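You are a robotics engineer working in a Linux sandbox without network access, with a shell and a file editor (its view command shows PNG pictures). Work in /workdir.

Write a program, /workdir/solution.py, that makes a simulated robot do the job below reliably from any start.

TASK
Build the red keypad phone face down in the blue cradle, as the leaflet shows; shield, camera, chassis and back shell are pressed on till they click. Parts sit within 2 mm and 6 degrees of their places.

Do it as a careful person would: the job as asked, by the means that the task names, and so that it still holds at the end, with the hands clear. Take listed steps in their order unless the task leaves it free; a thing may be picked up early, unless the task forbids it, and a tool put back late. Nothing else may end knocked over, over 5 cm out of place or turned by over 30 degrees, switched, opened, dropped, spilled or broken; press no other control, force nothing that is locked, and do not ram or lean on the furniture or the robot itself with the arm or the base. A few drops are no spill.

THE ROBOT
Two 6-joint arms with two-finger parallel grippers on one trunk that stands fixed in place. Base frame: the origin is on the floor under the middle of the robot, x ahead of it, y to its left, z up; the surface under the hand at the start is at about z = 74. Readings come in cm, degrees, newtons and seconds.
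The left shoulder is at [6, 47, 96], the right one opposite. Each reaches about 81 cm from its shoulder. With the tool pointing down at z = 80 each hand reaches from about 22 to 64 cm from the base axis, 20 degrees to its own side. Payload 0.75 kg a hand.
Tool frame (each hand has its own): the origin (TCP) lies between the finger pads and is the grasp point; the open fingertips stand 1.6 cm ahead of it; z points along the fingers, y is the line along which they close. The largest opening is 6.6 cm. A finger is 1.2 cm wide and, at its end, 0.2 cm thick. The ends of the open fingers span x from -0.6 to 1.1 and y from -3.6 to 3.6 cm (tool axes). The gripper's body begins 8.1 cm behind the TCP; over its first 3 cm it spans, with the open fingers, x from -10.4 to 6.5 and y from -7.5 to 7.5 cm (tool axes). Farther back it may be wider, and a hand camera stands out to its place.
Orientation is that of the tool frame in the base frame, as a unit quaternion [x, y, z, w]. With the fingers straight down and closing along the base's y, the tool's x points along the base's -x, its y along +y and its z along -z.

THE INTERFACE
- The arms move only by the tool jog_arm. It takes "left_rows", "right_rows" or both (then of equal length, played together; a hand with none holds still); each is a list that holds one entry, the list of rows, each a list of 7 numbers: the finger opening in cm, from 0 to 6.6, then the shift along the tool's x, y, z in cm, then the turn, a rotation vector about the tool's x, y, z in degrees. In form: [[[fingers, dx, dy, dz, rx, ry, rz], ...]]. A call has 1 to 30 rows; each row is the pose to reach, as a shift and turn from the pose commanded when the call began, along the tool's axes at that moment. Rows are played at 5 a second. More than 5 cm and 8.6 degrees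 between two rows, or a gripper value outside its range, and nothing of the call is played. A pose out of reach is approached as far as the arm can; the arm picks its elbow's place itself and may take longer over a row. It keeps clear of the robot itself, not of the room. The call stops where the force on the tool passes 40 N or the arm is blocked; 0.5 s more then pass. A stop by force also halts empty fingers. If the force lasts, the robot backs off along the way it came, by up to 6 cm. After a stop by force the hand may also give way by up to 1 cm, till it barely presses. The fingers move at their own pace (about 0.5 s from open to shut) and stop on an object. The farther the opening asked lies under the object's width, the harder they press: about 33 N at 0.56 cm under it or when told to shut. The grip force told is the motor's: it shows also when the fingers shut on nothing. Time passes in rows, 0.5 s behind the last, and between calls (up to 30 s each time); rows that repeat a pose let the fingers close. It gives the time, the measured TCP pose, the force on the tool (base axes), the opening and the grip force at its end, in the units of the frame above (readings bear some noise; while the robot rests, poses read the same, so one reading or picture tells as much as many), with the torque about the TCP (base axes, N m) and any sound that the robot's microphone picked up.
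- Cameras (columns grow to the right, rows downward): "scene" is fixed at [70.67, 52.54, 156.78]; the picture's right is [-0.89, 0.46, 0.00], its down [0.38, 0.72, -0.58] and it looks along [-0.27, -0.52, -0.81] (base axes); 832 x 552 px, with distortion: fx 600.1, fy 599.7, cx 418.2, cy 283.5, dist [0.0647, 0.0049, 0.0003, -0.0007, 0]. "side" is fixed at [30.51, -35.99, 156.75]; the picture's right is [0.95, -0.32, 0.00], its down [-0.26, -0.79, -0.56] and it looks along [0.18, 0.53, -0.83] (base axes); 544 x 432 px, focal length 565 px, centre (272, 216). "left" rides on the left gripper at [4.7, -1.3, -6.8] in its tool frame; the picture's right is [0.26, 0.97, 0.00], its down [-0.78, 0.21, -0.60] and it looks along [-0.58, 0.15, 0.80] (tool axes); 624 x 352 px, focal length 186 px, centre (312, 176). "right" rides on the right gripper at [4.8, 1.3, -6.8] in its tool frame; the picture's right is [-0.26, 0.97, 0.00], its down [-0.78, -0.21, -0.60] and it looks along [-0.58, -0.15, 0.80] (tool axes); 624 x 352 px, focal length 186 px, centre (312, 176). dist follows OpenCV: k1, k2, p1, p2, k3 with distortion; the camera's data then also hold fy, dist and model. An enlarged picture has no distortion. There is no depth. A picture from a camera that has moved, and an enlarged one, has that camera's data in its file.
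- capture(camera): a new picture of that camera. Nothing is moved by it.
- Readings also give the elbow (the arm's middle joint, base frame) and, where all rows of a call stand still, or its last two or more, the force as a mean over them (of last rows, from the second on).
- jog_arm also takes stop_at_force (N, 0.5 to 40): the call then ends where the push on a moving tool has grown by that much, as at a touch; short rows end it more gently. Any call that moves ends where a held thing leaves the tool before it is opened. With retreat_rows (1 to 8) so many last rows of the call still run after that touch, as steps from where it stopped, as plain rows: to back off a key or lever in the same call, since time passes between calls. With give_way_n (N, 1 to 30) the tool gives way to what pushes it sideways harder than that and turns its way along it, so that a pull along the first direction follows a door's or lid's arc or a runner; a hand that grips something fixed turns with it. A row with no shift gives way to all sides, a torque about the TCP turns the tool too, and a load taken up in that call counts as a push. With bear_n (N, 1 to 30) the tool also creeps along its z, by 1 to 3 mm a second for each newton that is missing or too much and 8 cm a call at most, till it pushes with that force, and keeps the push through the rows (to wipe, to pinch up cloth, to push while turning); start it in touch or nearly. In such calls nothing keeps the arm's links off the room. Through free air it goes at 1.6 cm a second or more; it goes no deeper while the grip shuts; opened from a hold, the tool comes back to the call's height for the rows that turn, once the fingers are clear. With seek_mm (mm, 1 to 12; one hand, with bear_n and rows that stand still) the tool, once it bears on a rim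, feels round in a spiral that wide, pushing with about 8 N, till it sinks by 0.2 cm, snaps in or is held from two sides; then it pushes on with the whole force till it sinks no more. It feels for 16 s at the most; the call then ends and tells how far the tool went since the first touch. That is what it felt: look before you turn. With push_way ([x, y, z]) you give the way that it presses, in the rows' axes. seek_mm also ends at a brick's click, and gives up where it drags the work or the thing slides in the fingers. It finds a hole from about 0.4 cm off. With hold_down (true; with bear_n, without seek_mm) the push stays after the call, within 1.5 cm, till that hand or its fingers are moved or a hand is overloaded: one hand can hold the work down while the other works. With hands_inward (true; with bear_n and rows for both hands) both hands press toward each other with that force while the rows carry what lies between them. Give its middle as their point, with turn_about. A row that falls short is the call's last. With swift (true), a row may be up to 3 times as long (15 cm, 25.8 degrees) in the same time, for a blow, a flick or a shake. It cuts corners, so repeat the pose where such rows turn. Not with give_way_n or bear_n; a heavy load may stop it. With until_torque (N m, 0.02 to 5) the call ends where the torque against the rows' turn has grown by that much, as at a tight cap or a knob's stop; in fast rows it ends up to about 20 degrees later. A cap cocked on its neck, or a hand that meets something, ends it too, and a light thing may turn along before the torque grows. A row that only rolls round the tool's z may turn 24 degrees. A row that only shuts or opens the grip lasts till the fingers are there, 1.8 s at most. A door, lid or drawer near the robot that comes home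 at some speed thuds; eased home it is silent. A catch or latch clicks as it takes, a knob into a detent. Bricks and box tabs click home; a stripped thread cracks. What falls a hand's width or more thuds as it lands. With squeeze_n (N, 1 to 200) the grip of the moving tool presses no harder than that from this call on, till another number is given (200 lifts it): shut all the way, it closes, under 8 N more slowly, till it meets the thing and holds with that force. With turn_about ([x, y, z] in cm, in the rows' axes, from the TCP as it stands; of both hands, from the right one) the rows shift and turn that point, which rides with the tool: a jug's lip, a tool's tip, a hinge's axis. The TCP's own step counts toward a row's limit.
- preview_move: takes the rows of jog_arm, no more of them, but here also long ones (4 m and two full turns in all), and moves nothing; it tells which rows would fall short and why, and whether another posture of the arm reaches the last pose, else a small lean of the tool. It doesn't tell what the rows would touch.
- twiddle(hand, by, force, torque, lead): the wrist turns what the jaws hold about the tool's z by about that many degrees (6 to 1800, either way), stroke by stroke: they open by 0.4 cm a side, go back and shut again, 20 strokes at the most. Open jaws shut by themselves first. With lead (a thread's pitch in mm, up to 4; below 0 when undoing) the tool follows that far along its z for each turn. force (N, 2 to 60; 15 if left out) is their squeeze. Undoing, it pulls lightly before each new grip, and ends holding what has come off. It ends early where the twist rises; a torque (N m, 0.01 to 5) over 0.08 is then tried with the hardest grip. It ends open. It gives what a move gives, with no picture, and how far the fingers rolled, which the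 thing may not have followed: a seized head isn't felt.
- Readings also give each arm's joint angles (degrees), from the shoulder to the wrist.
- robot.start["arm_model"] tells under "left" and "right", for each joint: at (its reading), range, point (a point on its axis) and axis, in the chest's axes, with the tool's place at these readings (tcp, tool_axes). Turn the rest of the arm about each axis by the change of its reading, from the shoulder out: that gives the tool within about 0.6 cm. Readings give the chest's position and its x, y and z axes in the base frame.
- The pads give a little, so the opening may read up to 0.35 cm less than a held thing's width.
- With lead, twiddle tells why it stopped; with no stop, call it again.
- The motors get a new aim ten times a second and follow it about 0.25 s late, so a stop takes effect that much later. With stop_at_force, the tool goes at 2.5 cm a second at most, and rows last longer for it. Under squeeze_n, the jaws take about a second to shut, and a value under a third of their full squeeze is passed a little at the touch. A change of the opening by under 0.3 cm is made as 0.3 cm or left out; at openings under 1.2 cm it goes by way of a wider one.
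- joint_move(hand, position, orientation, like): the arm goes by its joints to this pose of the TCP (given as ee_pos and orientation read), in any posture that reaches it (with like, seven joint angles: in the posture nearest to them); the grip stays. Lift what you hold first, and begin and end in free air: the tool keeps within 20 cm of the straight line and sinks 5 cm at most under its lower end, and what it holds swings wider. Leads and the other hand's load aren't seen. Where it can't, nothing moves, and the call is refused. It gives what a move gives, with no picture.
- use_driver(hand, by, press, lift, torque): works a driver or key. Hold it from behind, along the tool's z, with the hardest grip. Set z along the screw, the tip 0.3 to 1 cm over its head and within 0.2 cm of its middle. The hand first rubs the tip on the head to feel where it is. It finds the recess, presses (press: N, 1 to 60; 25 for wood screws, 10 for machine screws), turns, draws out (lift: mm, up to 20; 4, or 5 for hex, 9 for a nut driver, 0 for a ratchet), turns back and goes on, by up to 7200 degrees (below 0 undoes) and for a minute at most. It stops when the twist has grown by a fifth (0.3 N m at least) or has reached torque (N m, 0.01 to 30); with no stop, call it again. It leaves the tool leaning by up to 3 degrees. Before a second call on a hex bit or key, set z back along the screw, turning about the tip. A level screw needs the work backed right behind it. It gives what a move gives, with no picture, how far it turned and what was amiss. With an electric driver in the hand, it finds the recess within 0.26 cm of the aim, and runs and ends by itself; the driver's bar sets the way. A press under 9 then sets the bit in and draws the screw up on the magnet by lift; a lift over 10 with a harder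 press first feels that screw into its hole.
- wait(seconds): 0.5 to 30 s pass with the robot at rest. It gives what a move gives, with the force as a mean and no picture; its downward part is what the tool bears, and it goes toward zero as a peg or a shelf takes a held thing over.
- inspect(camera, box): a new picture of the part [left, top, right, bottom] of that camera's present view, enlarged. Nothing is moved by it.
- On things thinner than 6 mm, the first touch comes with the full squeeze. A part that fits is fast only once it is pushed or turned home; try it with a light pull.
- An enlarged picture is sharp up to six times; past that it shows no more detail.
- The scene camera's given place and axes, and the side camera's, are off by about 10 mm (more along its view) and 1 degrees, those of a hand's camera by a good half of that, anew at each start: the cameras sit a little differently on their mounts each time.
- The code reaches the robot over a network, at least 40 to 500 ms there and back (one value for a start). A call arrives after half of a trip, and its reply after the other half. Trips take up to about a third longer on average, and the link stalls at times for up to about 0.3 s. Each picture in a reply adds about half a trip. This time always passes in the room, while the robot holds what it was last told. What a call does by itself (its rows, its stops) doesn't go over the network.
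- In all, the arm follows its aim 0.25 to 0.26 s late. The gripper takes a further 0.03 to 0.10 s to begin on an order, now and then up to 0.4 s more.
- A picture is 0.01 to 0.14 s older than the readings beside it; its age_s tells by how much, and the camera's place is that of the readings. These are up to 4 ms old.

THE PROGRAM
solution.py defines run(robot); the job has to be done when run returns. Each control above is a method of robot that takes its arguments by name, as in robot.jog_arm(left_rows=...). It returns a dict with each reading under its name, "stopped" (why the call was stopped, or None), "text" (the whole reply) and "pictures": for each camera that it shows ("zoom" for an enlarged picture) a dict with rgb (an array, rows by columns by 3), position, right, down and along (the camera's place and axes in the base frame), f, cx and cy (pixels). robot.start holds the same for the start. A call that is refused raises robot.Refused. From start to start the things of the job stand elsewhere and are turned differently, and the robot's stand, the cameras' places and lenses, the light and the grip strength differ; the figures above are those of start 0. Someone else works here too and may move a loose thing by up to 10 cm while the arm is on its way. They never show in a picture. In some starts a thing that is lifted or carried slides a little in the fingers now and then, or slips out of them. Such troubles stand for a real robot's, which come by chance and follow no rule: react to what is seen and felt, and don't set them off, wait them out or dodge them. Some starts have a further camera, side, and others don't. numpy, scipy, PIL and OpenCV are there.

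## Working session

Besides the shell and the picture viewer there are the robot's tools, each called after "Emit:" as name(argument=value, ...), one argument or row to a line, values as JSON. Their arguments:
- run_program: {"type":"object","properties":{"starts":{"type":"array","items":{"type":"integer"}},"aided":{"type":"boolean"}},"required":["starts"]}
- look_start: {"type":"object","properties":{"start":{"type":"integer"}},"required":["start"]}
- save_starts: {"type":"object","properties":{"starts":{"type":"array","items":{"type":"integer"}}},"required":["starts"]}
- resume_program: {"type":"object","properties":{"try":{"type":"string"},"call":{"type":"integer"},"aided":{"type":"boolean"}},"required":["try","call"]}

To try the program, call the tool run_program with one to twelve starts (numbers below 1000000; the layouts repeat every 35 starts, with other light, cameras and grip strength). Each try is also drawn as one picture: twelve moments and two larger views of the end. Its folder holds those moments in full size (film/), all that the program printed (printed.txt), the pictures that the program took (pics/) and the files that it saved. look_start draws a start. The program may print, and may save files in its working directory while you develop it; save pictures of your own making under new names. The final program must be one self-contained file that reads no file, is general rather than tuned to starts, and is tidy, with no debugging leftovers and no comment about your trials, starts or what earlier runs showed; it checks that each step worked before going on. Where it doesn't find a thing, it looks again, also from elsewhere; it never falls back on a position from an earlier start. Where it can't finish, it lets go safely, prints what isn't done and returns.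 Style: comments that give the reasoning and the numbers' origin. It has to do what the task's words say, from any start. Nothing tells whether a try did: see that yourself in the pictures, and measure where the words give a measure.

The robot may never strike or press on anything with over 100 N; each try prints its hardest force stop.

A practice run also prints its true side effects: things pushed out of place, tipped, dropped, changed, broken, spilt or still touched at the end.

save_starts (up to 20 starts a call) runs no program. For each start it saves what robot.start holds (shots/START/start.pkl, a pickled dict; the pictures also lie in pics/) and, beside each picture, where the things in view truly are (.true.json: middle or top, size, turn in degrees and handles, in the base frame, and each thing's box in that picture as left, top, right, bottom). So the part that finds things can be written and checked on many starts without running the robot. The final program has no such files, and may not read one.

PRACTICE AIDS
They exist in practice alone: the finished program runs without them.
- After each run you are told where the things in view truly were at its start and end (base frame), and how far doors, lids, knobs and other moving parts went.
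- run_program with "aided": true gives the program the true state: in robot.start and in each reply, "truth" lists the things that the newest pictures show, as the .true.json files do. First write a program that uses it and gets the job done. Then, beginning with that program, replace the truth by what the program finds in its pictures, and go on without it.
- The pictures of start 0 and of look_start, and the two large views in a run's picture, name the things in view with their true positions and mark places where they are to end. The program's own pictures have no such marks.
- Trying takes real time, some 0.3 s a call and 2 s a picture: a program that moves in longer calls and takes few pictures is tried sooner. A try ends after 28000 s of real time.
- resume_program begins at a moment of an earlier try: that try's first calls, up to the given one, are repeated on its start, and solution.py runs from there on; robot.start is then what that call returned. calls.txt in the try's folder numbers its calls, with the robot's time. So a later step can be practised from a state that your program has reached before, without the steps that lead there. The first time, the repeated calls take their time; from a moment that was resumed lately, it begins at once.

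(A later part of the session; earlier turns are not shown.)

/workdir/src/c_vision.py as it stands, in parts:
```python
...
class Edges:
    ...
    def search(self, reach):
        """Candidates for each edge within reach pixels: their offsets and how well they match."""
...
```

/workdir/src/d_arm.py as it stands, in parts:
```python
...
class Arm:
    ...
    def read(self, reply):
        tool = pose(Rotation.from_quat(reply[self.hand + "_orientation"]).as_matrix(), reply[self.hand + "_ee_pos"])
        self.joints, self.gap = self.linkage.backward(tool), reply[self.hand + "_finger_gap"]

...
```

View /workdir/v/a.png

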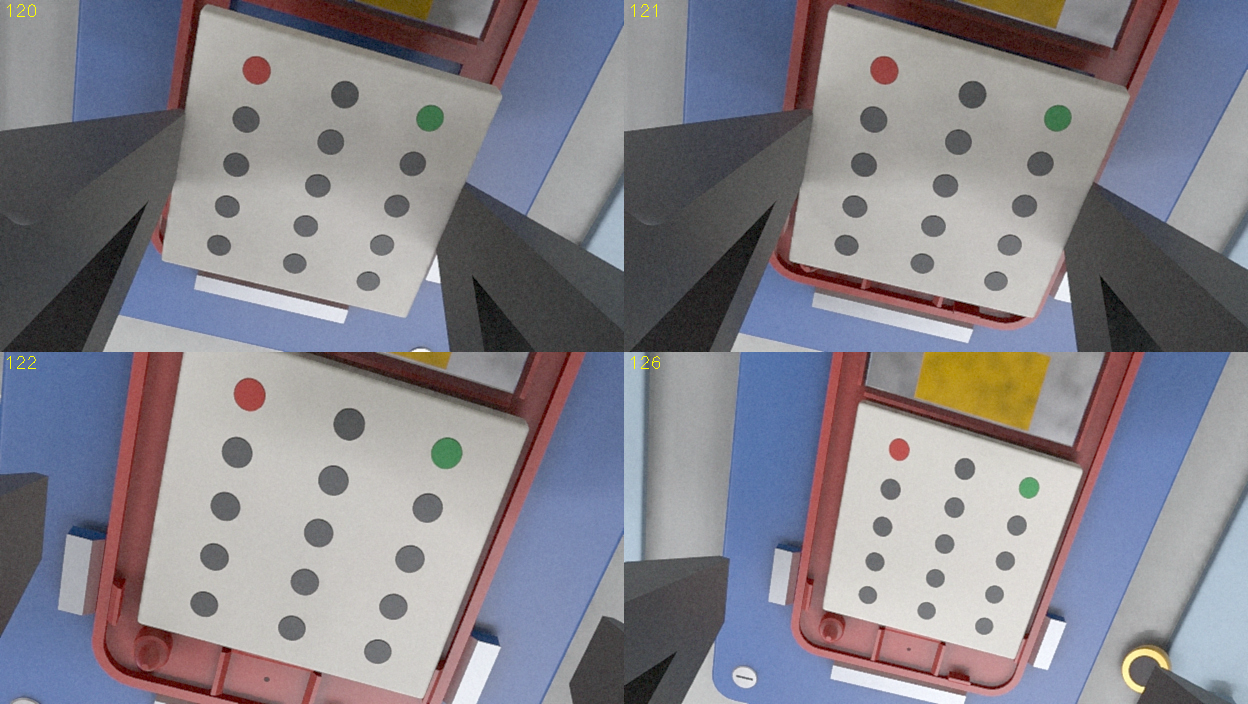

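```bash
cd /workdir; python3 - <<'EOF'
import re,glob,collections,numpy as np
np.set_printoptions(precision=2,suppress=True,linewidth=250)
D=collections.defaultdict(list)
for f in sorted(glob.glob('/workdir/runs/03[12]_*/log.txt')):
    if 'start20' in f: continue
    L=open(f,errors='ignore').read().split('\n')
    for i,l in enumerate(L):
        m=re.search(r'settle (\w+) was \[(.*?)\]',l)
        if m and ('put done' in L[i+1] or 'pressed' in L[i+1]): D[m.group(1)+('*' if 'pressed' in L[i+1] else '')].append(np.array(m.group(2).split(),float))
for k,v in D.items():
    v=np.array(v); print(f'{k:9} xy',np.abs(v[:,:2]).max(1),'\n          z',v[:,2],'\n          tilt',np.linalg.norm(v[:,3:5],axis=1).round(1),'mean xy',np.median(v[:,:2],0))
EOF
```

```text
housing   xy [0.02 0.04 0.02 0.03 0.04 0.03 0.03 0.03 0.03 0.02] 
          z [0.06 0.09 0.06 0.04 0.03 0.08 0.07 0.09 0.11 0.09] 
          tilt [0.4 2.  0.6 1.4 0.2 0.5 0.4 0.5 0.7 0.5] mean xy [-0.01 -0.01]
display   xy [0.02 0.02 0.02 0.01 0.03 0.08 0.03 0.02 0.01 0.06] 
          z [0.02 0.09 0.06 0.06 0.03 0.03 0.04 0.08 0.08 0.  ] 
          tilt [0.2 0.9 0.5 0.6 0.4 3.6 0.5 0.4 0.5 2.3] mean xy [0.01 0.01]
keypad    xy [0.01 0.01 0.02 0.1  0.02 0.13 0.11 0.07 0.17 0.03 0.08] 
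          z [ 0.01  0.   -0.01  0.04  0.01  0.09  0.06  0.02  0.1  -0.01  0.09] 
          tilt [0.4 0.4 0.4 3.  0.2 2.2 2.6 0.1 2.5 0.6 2.6] mean xy [ 0.   -0.01]
earpiece  xy [0.02 0.04 0.07 0.04 0.08 0.11 0.07 0.06 0.07 0.02] 
          z [0.05 0.16 0.09 0.11 0.04 0.02 0.23 0.09 0.22 0.07] 
          tilt [6.1 0.8 3.2 3.9 3.3 3.1 1.  6.1 2.4 3.4] mean xy [0.05 0.  ]
microphone xy [0.08 0.06 0.07 0.18 0.06 0.12 0.02 0.09 0.08 0.1  0.07] 
          z [0.18 0.12 0.1  0.09 0.21 0.28 0.13 0.17 0.04 0.19 0.09] 
          tilt [ 0.8  2.7 11.4 18.2  2.3  4.8  0.7  1.1  3.3  0.4  5.1] mean xy [-0.06  0.  ]
board     xy [0.04 0.03 0.31 0.04 0.06 0.06 0.04 0.02 0.04 0.04] 
          z [ 0.01  0.    0.2  -0.01 -0.01 -0.01  0.09  0.02  0.    0.03] 
          tilt [0.5 0.5 5.9 0.1 0.6 0.6 0.8 0.3 0.1 0.5] mean xy [-0.01 -0.03]
shield    xy [0.02 0.02 0.02 0.03 0.03 0.03 0.02 0.06 0.03] 
          z [0.15 0.09 0.07 0.09 0.2  0.16 0.2  0.18 0.14] 
          tilt [0.7 0.5 0.5 1.  0.6 0.7 1.  1.1 1.1] mean xy [0.   0.01]
shield*   xy [0.01 0.02 0.02 0.01 0.   0.   0.03 0.   0.01] 
          z [ 0.   -0.02  0.01 -0.01 -0.01  0.01 -0.    0.02  0.01] 
          tilt [1.  0.1 0.4 0.3 0.8 0.1 0.2 0.6 0.8] mean xy [-0.01  0.  ]
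camera    xy [0.09 0.04 0.12 0.17 0.09 0.12 0.01 0.09 0.28 0.14 0.08] 
          z [0.04 0.09 0.2  0.14 0.06 0.17 0.05 0.35 0.11 0.03 0.08] 
          tilt [6.3 0.1 9.5 8.  2.6 6.9 0.7 3.4 9.3 7.4 0.4] mean xy [-0.01  0.04]
camera*   xy [0.06 0.06 0.06 0.12 0.11 0.02 0.05 0.14 0.11 0.03 0.21 0.4  0.05 0.34 0.1  0.1  0.03 0.02] 
          z [ 0.04 -0.01 -0.01  0.    0.12 -0.02  0.06  0.32 -0.    0.16  0.39  0.19  0.03  0.18  0.03  0.12  0.09 -0.03] 
          tilt [ 3.3  1.6  1.5  6.5  4.1  2.1  2.8  7.9  6.2  0.5  7.5  3.8  4.1 12.2  5.8  8.1  2.1  0.9] mean xy [-0.01 -0.01]
buzzer    xy [0.01 0.02 0.03 0.02 0.01 0.02 0.02 0.02] 
          z [0.08 0.08 0.14 0.13 0.12 0.12 0.13 0.17] 
          tilt [2.2 0.4 1.6 2.7 1.5 1.4 0.5 0.4] mean xy [-0.01  0.01]
chassis   xy [0.07 0.04 0.09 0.09 0.04 0.02 0.13] 
          z [0.07 0.07 0.07 0.1  0.09 0.09 0.08] 
          tilt [0.6 0.3 0.3 0.5 0.4 0.4 0. ] mean xy [-0.01 -0.03]
chassis*  xy [0.07 0.02 0.02 0.02 0.07 0.06 0.1 ] 
          z [-0.03 -0.04 -0.04 -0.02 -0.04 -0.03 -0.06] 
          tilt [0.4 0.4 0.4 0.3 0.4 0.4 0.1] mean xy [-0.01  0.01]
loudspeaker xy [0.01 0.06 0.01 0.1  0.04 0.11 0.02] 
          z [ 0.07  0.19 -0.01  0.17  0.15  0.16  0.08] 
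          tilt [2.4 3.8 2.1 6.6 4.1 6.5 3.2] mean xy [0.01 0.01]
lamp      xy [0.04 0.04 0.01 0.04 0.04 0.01 0.01] 
          z [ 0.02 -0.02  0.1   0.04  0.09  0.07  0.02] 
          tilt [0.6 0.3 1.5 0.2 1.1 1.7 1. ] mean xy [0.03 0.01]
battery   xy [0.02 0.04 0.07 0.01 0.02 0.05 0.04] 
          z [0.13 0.05 0.05 0.12 0.09 0.13 0.05] 
          tilt [1.3 1.1 0.9 1.  0.7 1.1 0.6] mean xy [-0.04  0.  ]
shell     xy [0.04 0.02 0.03 0.06 0.02 0.05 0.1 ] 
          z [0.12 0.07 0.12 0.11 0.11 0.1  0.13] 
          tilt [0.5 2.3 0.8 0.5 0.3 0.6 0.2] mean xy [ 0.   -0.03]
shell*    xy [0.01 0.02 0.02 0.05 0.   0.05 0.03] 
          z [ 0.   -0.01 -0.02 -0.   -0.01 -0.    0.01] 
          tilt [0.2 0.1 0.8 0.1 0.6 0.6 0.5] mean xy [-0.01 -0.02]
keypad*   xy [0.15 0.13 0.12 0.17] 
          z [0.02 0.02 0.03 0.03] 
          tilt [3.1 2.5 2.6 2.3] mean xy [-0.04  0.01]
```

```bash
cd /workdir && ls && wc -l src/[a-h]_*.py
```

```text
data
lg.sh
mk.py
pics
py
runs
shots
solution.py
src
src_bak1
src_bak2
src_bak3
start0
v
   213 src/a_geometry.py
   186 src/b_models.py
   172 src/c_vision.py
   304 src/d_arm.py
   142 src/e_space.py
   353 src/f_scene.py
   257 src/g_plan.py
   349 src/h_job.py
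  1976 total
```

```bash
cd /workdir && cat src/h_job.py
```

```text
from g_plan import *

# ------------------------------------------------------------------ the job

HOVER = 3.0  # height from which a part or its place is first looked at closely
SQUEEZE = 14  # N; the parts weigh a few grams, and the pads sink in under a hard grip


class Builder:
    def __init__(self, robot):
        self.scene, self.arms = Scene(), [Arm(robot, hand) for hand in ("left", "right")]
        self.active = None  # the arm that is over the bench; the other one is parked
        self.taken_from, self.hold_seen = None, False
        self.fitted = []

    # ---- getting about

    @staticmethod
    def parking(arm):
        """A pose of the base frame, high and near the shoulder, that leaves the bench to the other arm."""
        return pose(place=arm.linkage.shoulder + [19, -5 * arm.side, 6]) @ DOWN

    def travel(self, arm, joints):
        """Go by the joints, lifted just enough to clear everything, so that a part that slips has a short fall."""
        if self.active not in (None, arm):
            self.park()
        self.active = arm
        relief = Relief(self.scene.things(), 1.2)
        if arm.opening == 0 and not arm.held:
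            arm.grip(arm.gap + 0.5)
        # Among the parts there is no room to open the fingers wide.
        if arm.adrift or (not arm.held and relief.depth(arm.tool, finger_points(arm.gap, OPEN)) > -0.3):
            arm.straight(above(arm.tool, 2.5))
        if arm.adrift:
            arm.jump(above(arm.command, 1))
        arm.opening = 0 if arm.held else OPEN
        tools = arm.tool_at(np.linspace(arm.joints, joints, 25))
        points = [BODY_POINTS, finger_points(arm.gap, arm.gap if arm.held else OPEN)[::4]]
        if arm.held:
            points.append(carry(arm.held.grip, arm.held.feet[::3]))
        lift = relief.depth(tools, np.vstack(points)) + 2
        # Rise and sink at 45 degrees at most between neighbouring points.
        lift = np.clip(np.max(lift - length(tools[:, None, :3, 3] - tools[:, :3, 3]), 1), 0, 25)
        up, down = above(tools[0], np.linspace(0, lift[0], 4)), above(tools[-1], np.linspace(lift[-1], 0, 4))
        path = arm.joints_for(np.vstack([up[1:], above(tools, lift), down[1:]]))
        arm.follow(np.clip(path, *(arm.linkage.limits + [1, -1]).T), 1.8 if arm.held else 2.5)

    def park(self):
        arm = self.active
        if arm and arm.fixes:
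            self.travel(arm, arm.linkage.backward(self.parking(arm)))
        elif arm:
            arm.jump(self.parking(arm))
        self.active = None

    @staticmethod
    def insist(step, *arguments):
        """Do a step, afresh if the robot has cut a move short."""
        for _ in range(3):
            with suppress(Stopped):
                return step(*arguments)
        raise Trouble("the arm keeps meeting something")

    # ---- finding things

    def find_bench(self, arm):
        """Calibrate an arm's camera, and find the bench from high above with it."""
        self.park()
        self.active, arm.base = arm, shift(48, 4, 74)  # the middle of the stretch of table that both arms reach
        for x, y, way in ((33, 12, 0), (36, 18, -15), (30, 6, 15), (38, 8, 0), (33, 22, -25)):
            arm.jump(shift(x, y * arm.side, 103) @ leaning(180 + way * arm.side, -36))
            if arm.mount is arm.read_mount and calibrate_mount(arm) < 0.7:
                arm.mount = arm.read_mount
            elif self.scene.look(arm):
                return
        raise Trouble(f"the {arm.hand} camera does not find the cradle")

    def view(self, point, distance=17, whim=0.0):
        """Look at a point of the scene with whichever arm suits; gives the arm and its pictures, if any."""
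        planner = Planner(self.scene, None)
        offers = [(*planner.viewpoint(arm, point, distance, whim), arm) for arm in self.arms if arm.fixes]
        cost, tool, arm = min(offers, key=lambda offer: offer[0] + 2 * (offer[2] is not self.active))
        if not np.isfinite(cost):
            return arm, None
        self.travel(arm, arm.joints_for(tool))
        return arm, self.scene.look(arm)

    def sight(self, part, point, distance, whim):
        arm, pictures = self.view(point, distance, whim)
        return bool(pictures) and self.scene.find(arm, part, pictures[0])

    def hunt(self, part, everywhere=True):
        """Find a part: first where it was last, then all over the bench, and once more from other sides."""
        last = part.centre() * [1, 1, 0] + MAT * UP
        stations = lattice([-15, -5, 6], np.arange(-24, 25, 12), [MAT])
        stations = stations[np.argsort(length(stations - last))]
        views = [(last, 17, 0), (last, 14, 3)]
        views += everywhere * [(point, distance, whim) for distance, whim in ((17, 0), (15, 3)) for point in (*stations, last)]
        for point, distance, whim in views:
            # What shows poorly, or far from the middle of the view, must show again in a view of its own.
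            if self.sight(part, point, distance, whim) and (
                    self.scene.shares[part] > 0.6 and length((part.centre() - point)[:2]) < 4 - 2 * part.covers
                    or self.sight(part, part.centre(), 15, 1)):
                return
        if everywhere:
            raise Trouble(f"the {part.name} is nowhere to be seen")

    def survey(self):
        """Find every part. Large ones come first, so that they aren't mistaken for small ones of their colour."""
        parts = sorted(self.scene.parts, key=lambda part: -part.size[0] * part.size[1])
        for arm in self.arms:
            self.insist(arm.jump, self.parking(arm))
        for arm in self.arms[::-1]:
            self.insist(self.find_bench, arm)
            for part in parts:
                if not part.known and part.pose[1, 3] * arm.side > 0:
                    self.insist(self.hunt, part, False)
        for part in parts:
            if not part.known:
                self.insist(self.hunt, part)

    def check(self, arm, part, across=None):
        """A close look at a part; if it isn't quite where it should be, search around there. False if it isn't seen."""
        part.known = True
        pictures = self.scene.look(arm, part.centre(), across or 2.2 + 0.6 * part.size[1])
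        if pictures and self.scene.shares.get(part, 0) < 0.75:
            self.scene.refind(arm, part, pictures)
        if pictures and part is not arm.held:
            self.scene.review(arm, part, pictures)
        # With the right pose 0.6 to 0.85 of a part's edges are found, with a wrong one seldom more than a third.
        seen = bool(pictures) and self.scene.shares.get(part, 1) > 0.45
        part.known = seen or part is arm.held
        return seen

    # ---- fine moves

    @staticmethod
    def line_up(arm, tool, within):
        """Come down to 1.3 cm over a pose, again if need be, till the tool is turned as wanted within so many degrees."""
        for attempt in range(4):
            if attempt:
                arm.straight(above(tool, 2.5))
            arm.straight(above(tool, 1.3))
            if length(difference(tool, arm.tool)[3:]) < within:
                return

    @staticmethod
    def sink(arm, tool, heights, within):
        """Go down over a pose by fine moves. At the last height, go on till the fingertips are within so many cm.
        False if they stay much farther off."""
        goals = carry(tool, TIP) + np.outer([*heights, *heights[-1:] * 6], UP)
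        for number, goal in enumerate(goals):
            miss = (carry(arm.tool, TIP) - goal) / (within * np.array([1, 1, 1.5 + 0.3 * heights[-1] / within]))
            if number >= len(heights) and length(miss) < 1 + 0.15 * (number - len(heights)):
                return True
            arm.edge(TIP, goal)
        return length(carry(arm.tool, TIP) - goals[-1]) < 3 * within

    @staticmethod
    def land(arm, tool, within):
        """Go down the last bit to a pose at which the held part touches. False if it has caught on something."""
        for height in (0.1, -0.02, -0.02, -0.04):
            arm.edge(TIP, carry(tool, TIP) + height * UP, touching=True)
            miss = carry(arm.tool, TIP) - carry(tool, TIP)
            if miss[2] < 0.06 and length(miss[:2]) < within:
                return True
        # The lowest wall of a pocket is 1.3 mm high.
        return miss[2] < (0.12 if length(miss[:2]) > within else 0.18)

    # ---- handling

    def pick(self, arm, part, grasp):
        """Take a part and lift it, unless it isn't where the grasp was planned for or the fingers close on it badly."""
        planned, width, square = part.pose, float(grip_width(part, grasp)), is_square(part, grasp)
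        self.travel(arm, arm.joints_for(above(part.pose @ grasp, HOVER)))
        for stage in range(2):
            if not self.check(arm, part) or length(carry(part.pose, part.hull) - carry(planned, part.hull)).max() > 0.25 + 0.02 * width:
                return
            if stage == 0:
                planner, tool = Planner(self.scene, part), part.pose @ grasp
                spare = next((s for s in (1.1, 0.8, 0.55) if planner.overlap(planner.roomy, tool[None], [width], s) < 0), SPARE)
                arm.opening = min(width + spare, OPEN)
                self.line_up(arm, tool, 1.0)
        tool = part.pose @ grasp
        if not self.sink(arm, tool, (0.6, 0.2, 0), 0.05):
            return
        arm.grip(0, 1.2, squeeze_n=SQUEEZE)
        # Under this squeeze the opening reads 0.03 to 0.15 cm less than the part's width.
        if not (width - 0.35 if square else 0.12) < arm.gap < width + 0.08 or (carry(arm.tool, TIP) - carry(tool, TIP))[2] < -0.17:
            return
        # The fingers centre the part between them and turn it square to their tips.
        grip = inverse(arm.tool) @ part.pose
        skew = square * np.degrees((grip[:3, :3] @ grasp[:3, 1])[0])
        grip = nudged(grip, [0, -carry(grip, part.body.middle)[1], 0, 0, 0, skew], TIP)
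        self.taken_from, lifted = arm.tool @ grip, above(arm.tool, 1.5)
        part.known = False
        arm.straight(lifted)
        # A hand that has stayed down has hold of something fixed as well.
        if arm.gap > 0.1 and arm.tool[2, 3] > lifted[2, 3] - 1.0:
            arm.held, part.grip = part, grip
            part.spread = self.scene.LOOSE / (4 if square else 1)
            self.in_hand(arm)

    def in_hand(self, arm, across=None):
        """Look at the held part, which updates its pose in the fingers. False if it isn't seen there."""
        arm.riders(arm.tool)
        self.hold_seen = self.check(arm, arm.held, across)
        return self.hold_seen

    def put(self, arm, place, precise):
        """Lower the held part to a pose and let it go; place gives the pose, which follows the latest look.
        If the part slips so that the move must be planned anew, it stays in the hand."""
        part, planned, seen = arm.held, arm.held.grip, self.hold_seen
        self.travel(arm, arm.joints_for(above(place() @ inverse(part.grip), HOVER)))
        for stage in range(5):
            if not self.in_hand(arm, 3 + 0.6 * part.size[1]) and seen:
                return
            slip = difference(part.grip, planned)
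            if length(slip[:3]) > 0.3 or length(slip[3:]) > 6:
                return
            planner, tool = Planner(self.scene, part), place() @ inverse(part.grip)
            tool = above(tool, np.clip(planner.overlap(planner.tight, tool[None], [arm.gap])[0], 0, 0.3))
            if stage == 0:
                self.line_up(arm, tool, 0.6 if precise and not part.small else 1.2)
            elif stage == 1 and precise:
                self.sink(arm, tool, (0.9, 0.65), 0.1)
            else:
                # What is left of the tool's turn can't be mended now, so aim the part's middle rather than the fingertips.
                turned = arm.tool[:3, :3]
                tool = pose(turned, carry(tool @ part.grip, part.middle) - turned @ carry(part.grip, part.middle))
                self.sink(arm, tool, (0.45, 0.28) if precise else (0.6, 0.25), 0.035 if precise else 0.2)
                if self.land(arm, tool, 0.1 if precise else 0.5) or not precise or stage == 4:
                    break
                arm.straight(above(tool, 0.9), 0.5)
        width = grip_width(part, inverse(part.grip))
        spare = next((s for s in (0.8, 0.55) if planner.overlap(planner.tight, tool[None], [width], s) < 0.02), SPARE)
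        arm.release()
        arm.grip(max(width + spare, arm.gap + SPARE + 0.1))
        arm.straight(above(arm.tool, 2.0), 0.5)
        arm.grip(min(width + 2.5, OPEN))
        # A part that isn't plainly in its place is sought afresh, from another side.
        part.spread = self.scene.LOOSE
        part.known = precise and self.check(arm, part) and self.seated(part, 0.22 if part.clicks else 0.11)

    def deliver(self, arm, bearable):
        """Put the held part in its place or, if this hold won't do for that, where it can be taken afresh."""
        part = arm.held
        planner, grasp = Planner(self.scene, part), inverse(part.grip)[None]
        (cost,), (offer,) = planner.seating(arm, grasp, 0.3)
        if self.hold_seen and cost < bearable:
            return self.put(arm, lambda: part.goal() @ offer, True)
        spot = planner.detour(self.arms, [(arm, grasp, np.zeros(1))])[3]
        return self.put(arm, lambda: self.taken_from if spot is None else spot, False)

    def press(self, part):
        """Press on the middle of a part with the shut fingertips: till it clicks, or lightly to settle it."""
        top = part.high * UP
        point = carry(part.pose, top)
        arm, tool, edge = Planner(self.scene, part).push(self.arms, point)
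        self.travel(arm, arm.joints_for(above(tool, HOVER)))
        if not self.check(arm, part) or not self.seated(part, 0.3):
            return
        arm.opening = 0
        tool = pose(place=carry(part.pose, top) - point) @ tool
        self.line_up(arm, tool, 2)
        part.known = False
        if self.sink(arm, tool, (0.6, 0.25), 0.07):
            arm.edge(TIP, carry(tool, TIP), touching=True)
            arm.bear_down(edge, (12, 20, 27, 33) if part.clicks else (5,))
        arm.straight(above(arm.tool, 3))
        arm.grip(OPEN)
        part.spread = self.scene.LOOSE
        self.check(arm, part)

    # ---- fitting

    @staticmethod
    def seated(part, within):
        """Whether a part lies no farther from its place than this, sideways, and about as level and low as that allows.
        The pockets leave 0.5 mm all round, and a part that has caught on a wall lies at least twice as far to one side."""
        off = difference(part.pose, part.twin(part.goal(), part.pose))
        radius = part.size[:2].max() / 2
        aside = length(off[:2]) + 0.7 * radius * abs(np.radians(off[5]))
        rise = 0.045 if within < 0.2 else 0.14
        return bool(aside < within and length(off[3:5]) < 1 + np.degrees(rise / radius) and abs(off[2]) < 2.2 * rise + 0.15 / radius)

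    def snaps(self):
        return sum(arm.snaps for arm in self.arms)

    def fit(self, part):
        """Bring one part into its place. Each round goes on from what is known of the part by then."""
        tried, presses, snaps = [], 0, self.snaps()
        for _ in range(70):
            # The more holds have failed, the more awkward a direct way to the place may be.
            bearable = 9 + 3 * len(tried)
            with suppress(Stopped):
                if self.active and self.active.held:
                    self.deliver(self.active, bearable)
                elif part.clicks and self.snaps() > snaps:
                    part.pose, part.known, part.spread = part.twin(part.goal(), part.pose), True, self.scene.LYING / 4
                    return
                elif not part.known:
                    self.hunt(part)
                elif not part.clicks and self.seated(part, 0.16 if presses else 0.11):
                    return
                elif self.seated(part, 0.3) and presses < 1 + part.clicks:
                    presses += 1
                    self.press(part)
                else:
                    arm, grasp = Planner(self.scene, part).first_hold(self.arms, tried, bearable)
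                    tried, presses = tried + [part.pose @ grasp], 0
                    self.pick(arm, part, grasp)
        raise Trouble(f"the {part.name} does not go into its place")

    def confirm(self, parts):
        """Make sure that loose parts are still in their places, before they get covered."""
        arm = self.view(2 * UP, 15)[0]
        for part in parts:
            part.known = self.check(arm, part) and self.seated(part, 0.16)

    def build(self):
        self.survey()
        loose = []
        for part in self.scene.parts:
            if part.covers and loose:
                self.insist(self.confirm, loose)
                for earlier in [earlier for earlier in loose if not earlier.known]:
                    self.fit(earlier)
                loose = []
            self.fit(part)
            self.fitted.append(part)
            loose += [part] * (not part.clicks)

    def finish(self):
        """Put back a part that is still held, and take the hand away."""
        while self.active and self.active.held:
            self.put(self.active, lambda: self.taken_from, False)
        self.park()


def run(robot):
    builder = Builder(robot)
    try:
        builder.build()
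    except Trouble as trouble:
        missing = ", ".join(part.name for part in builder.scene.parts if part not in builder.fitted)
        print(f"Stopped, as {trouble}. Not fitted: {missing}.")
    with suppress(Trouble):
        builder.insist(builder.finish)
```

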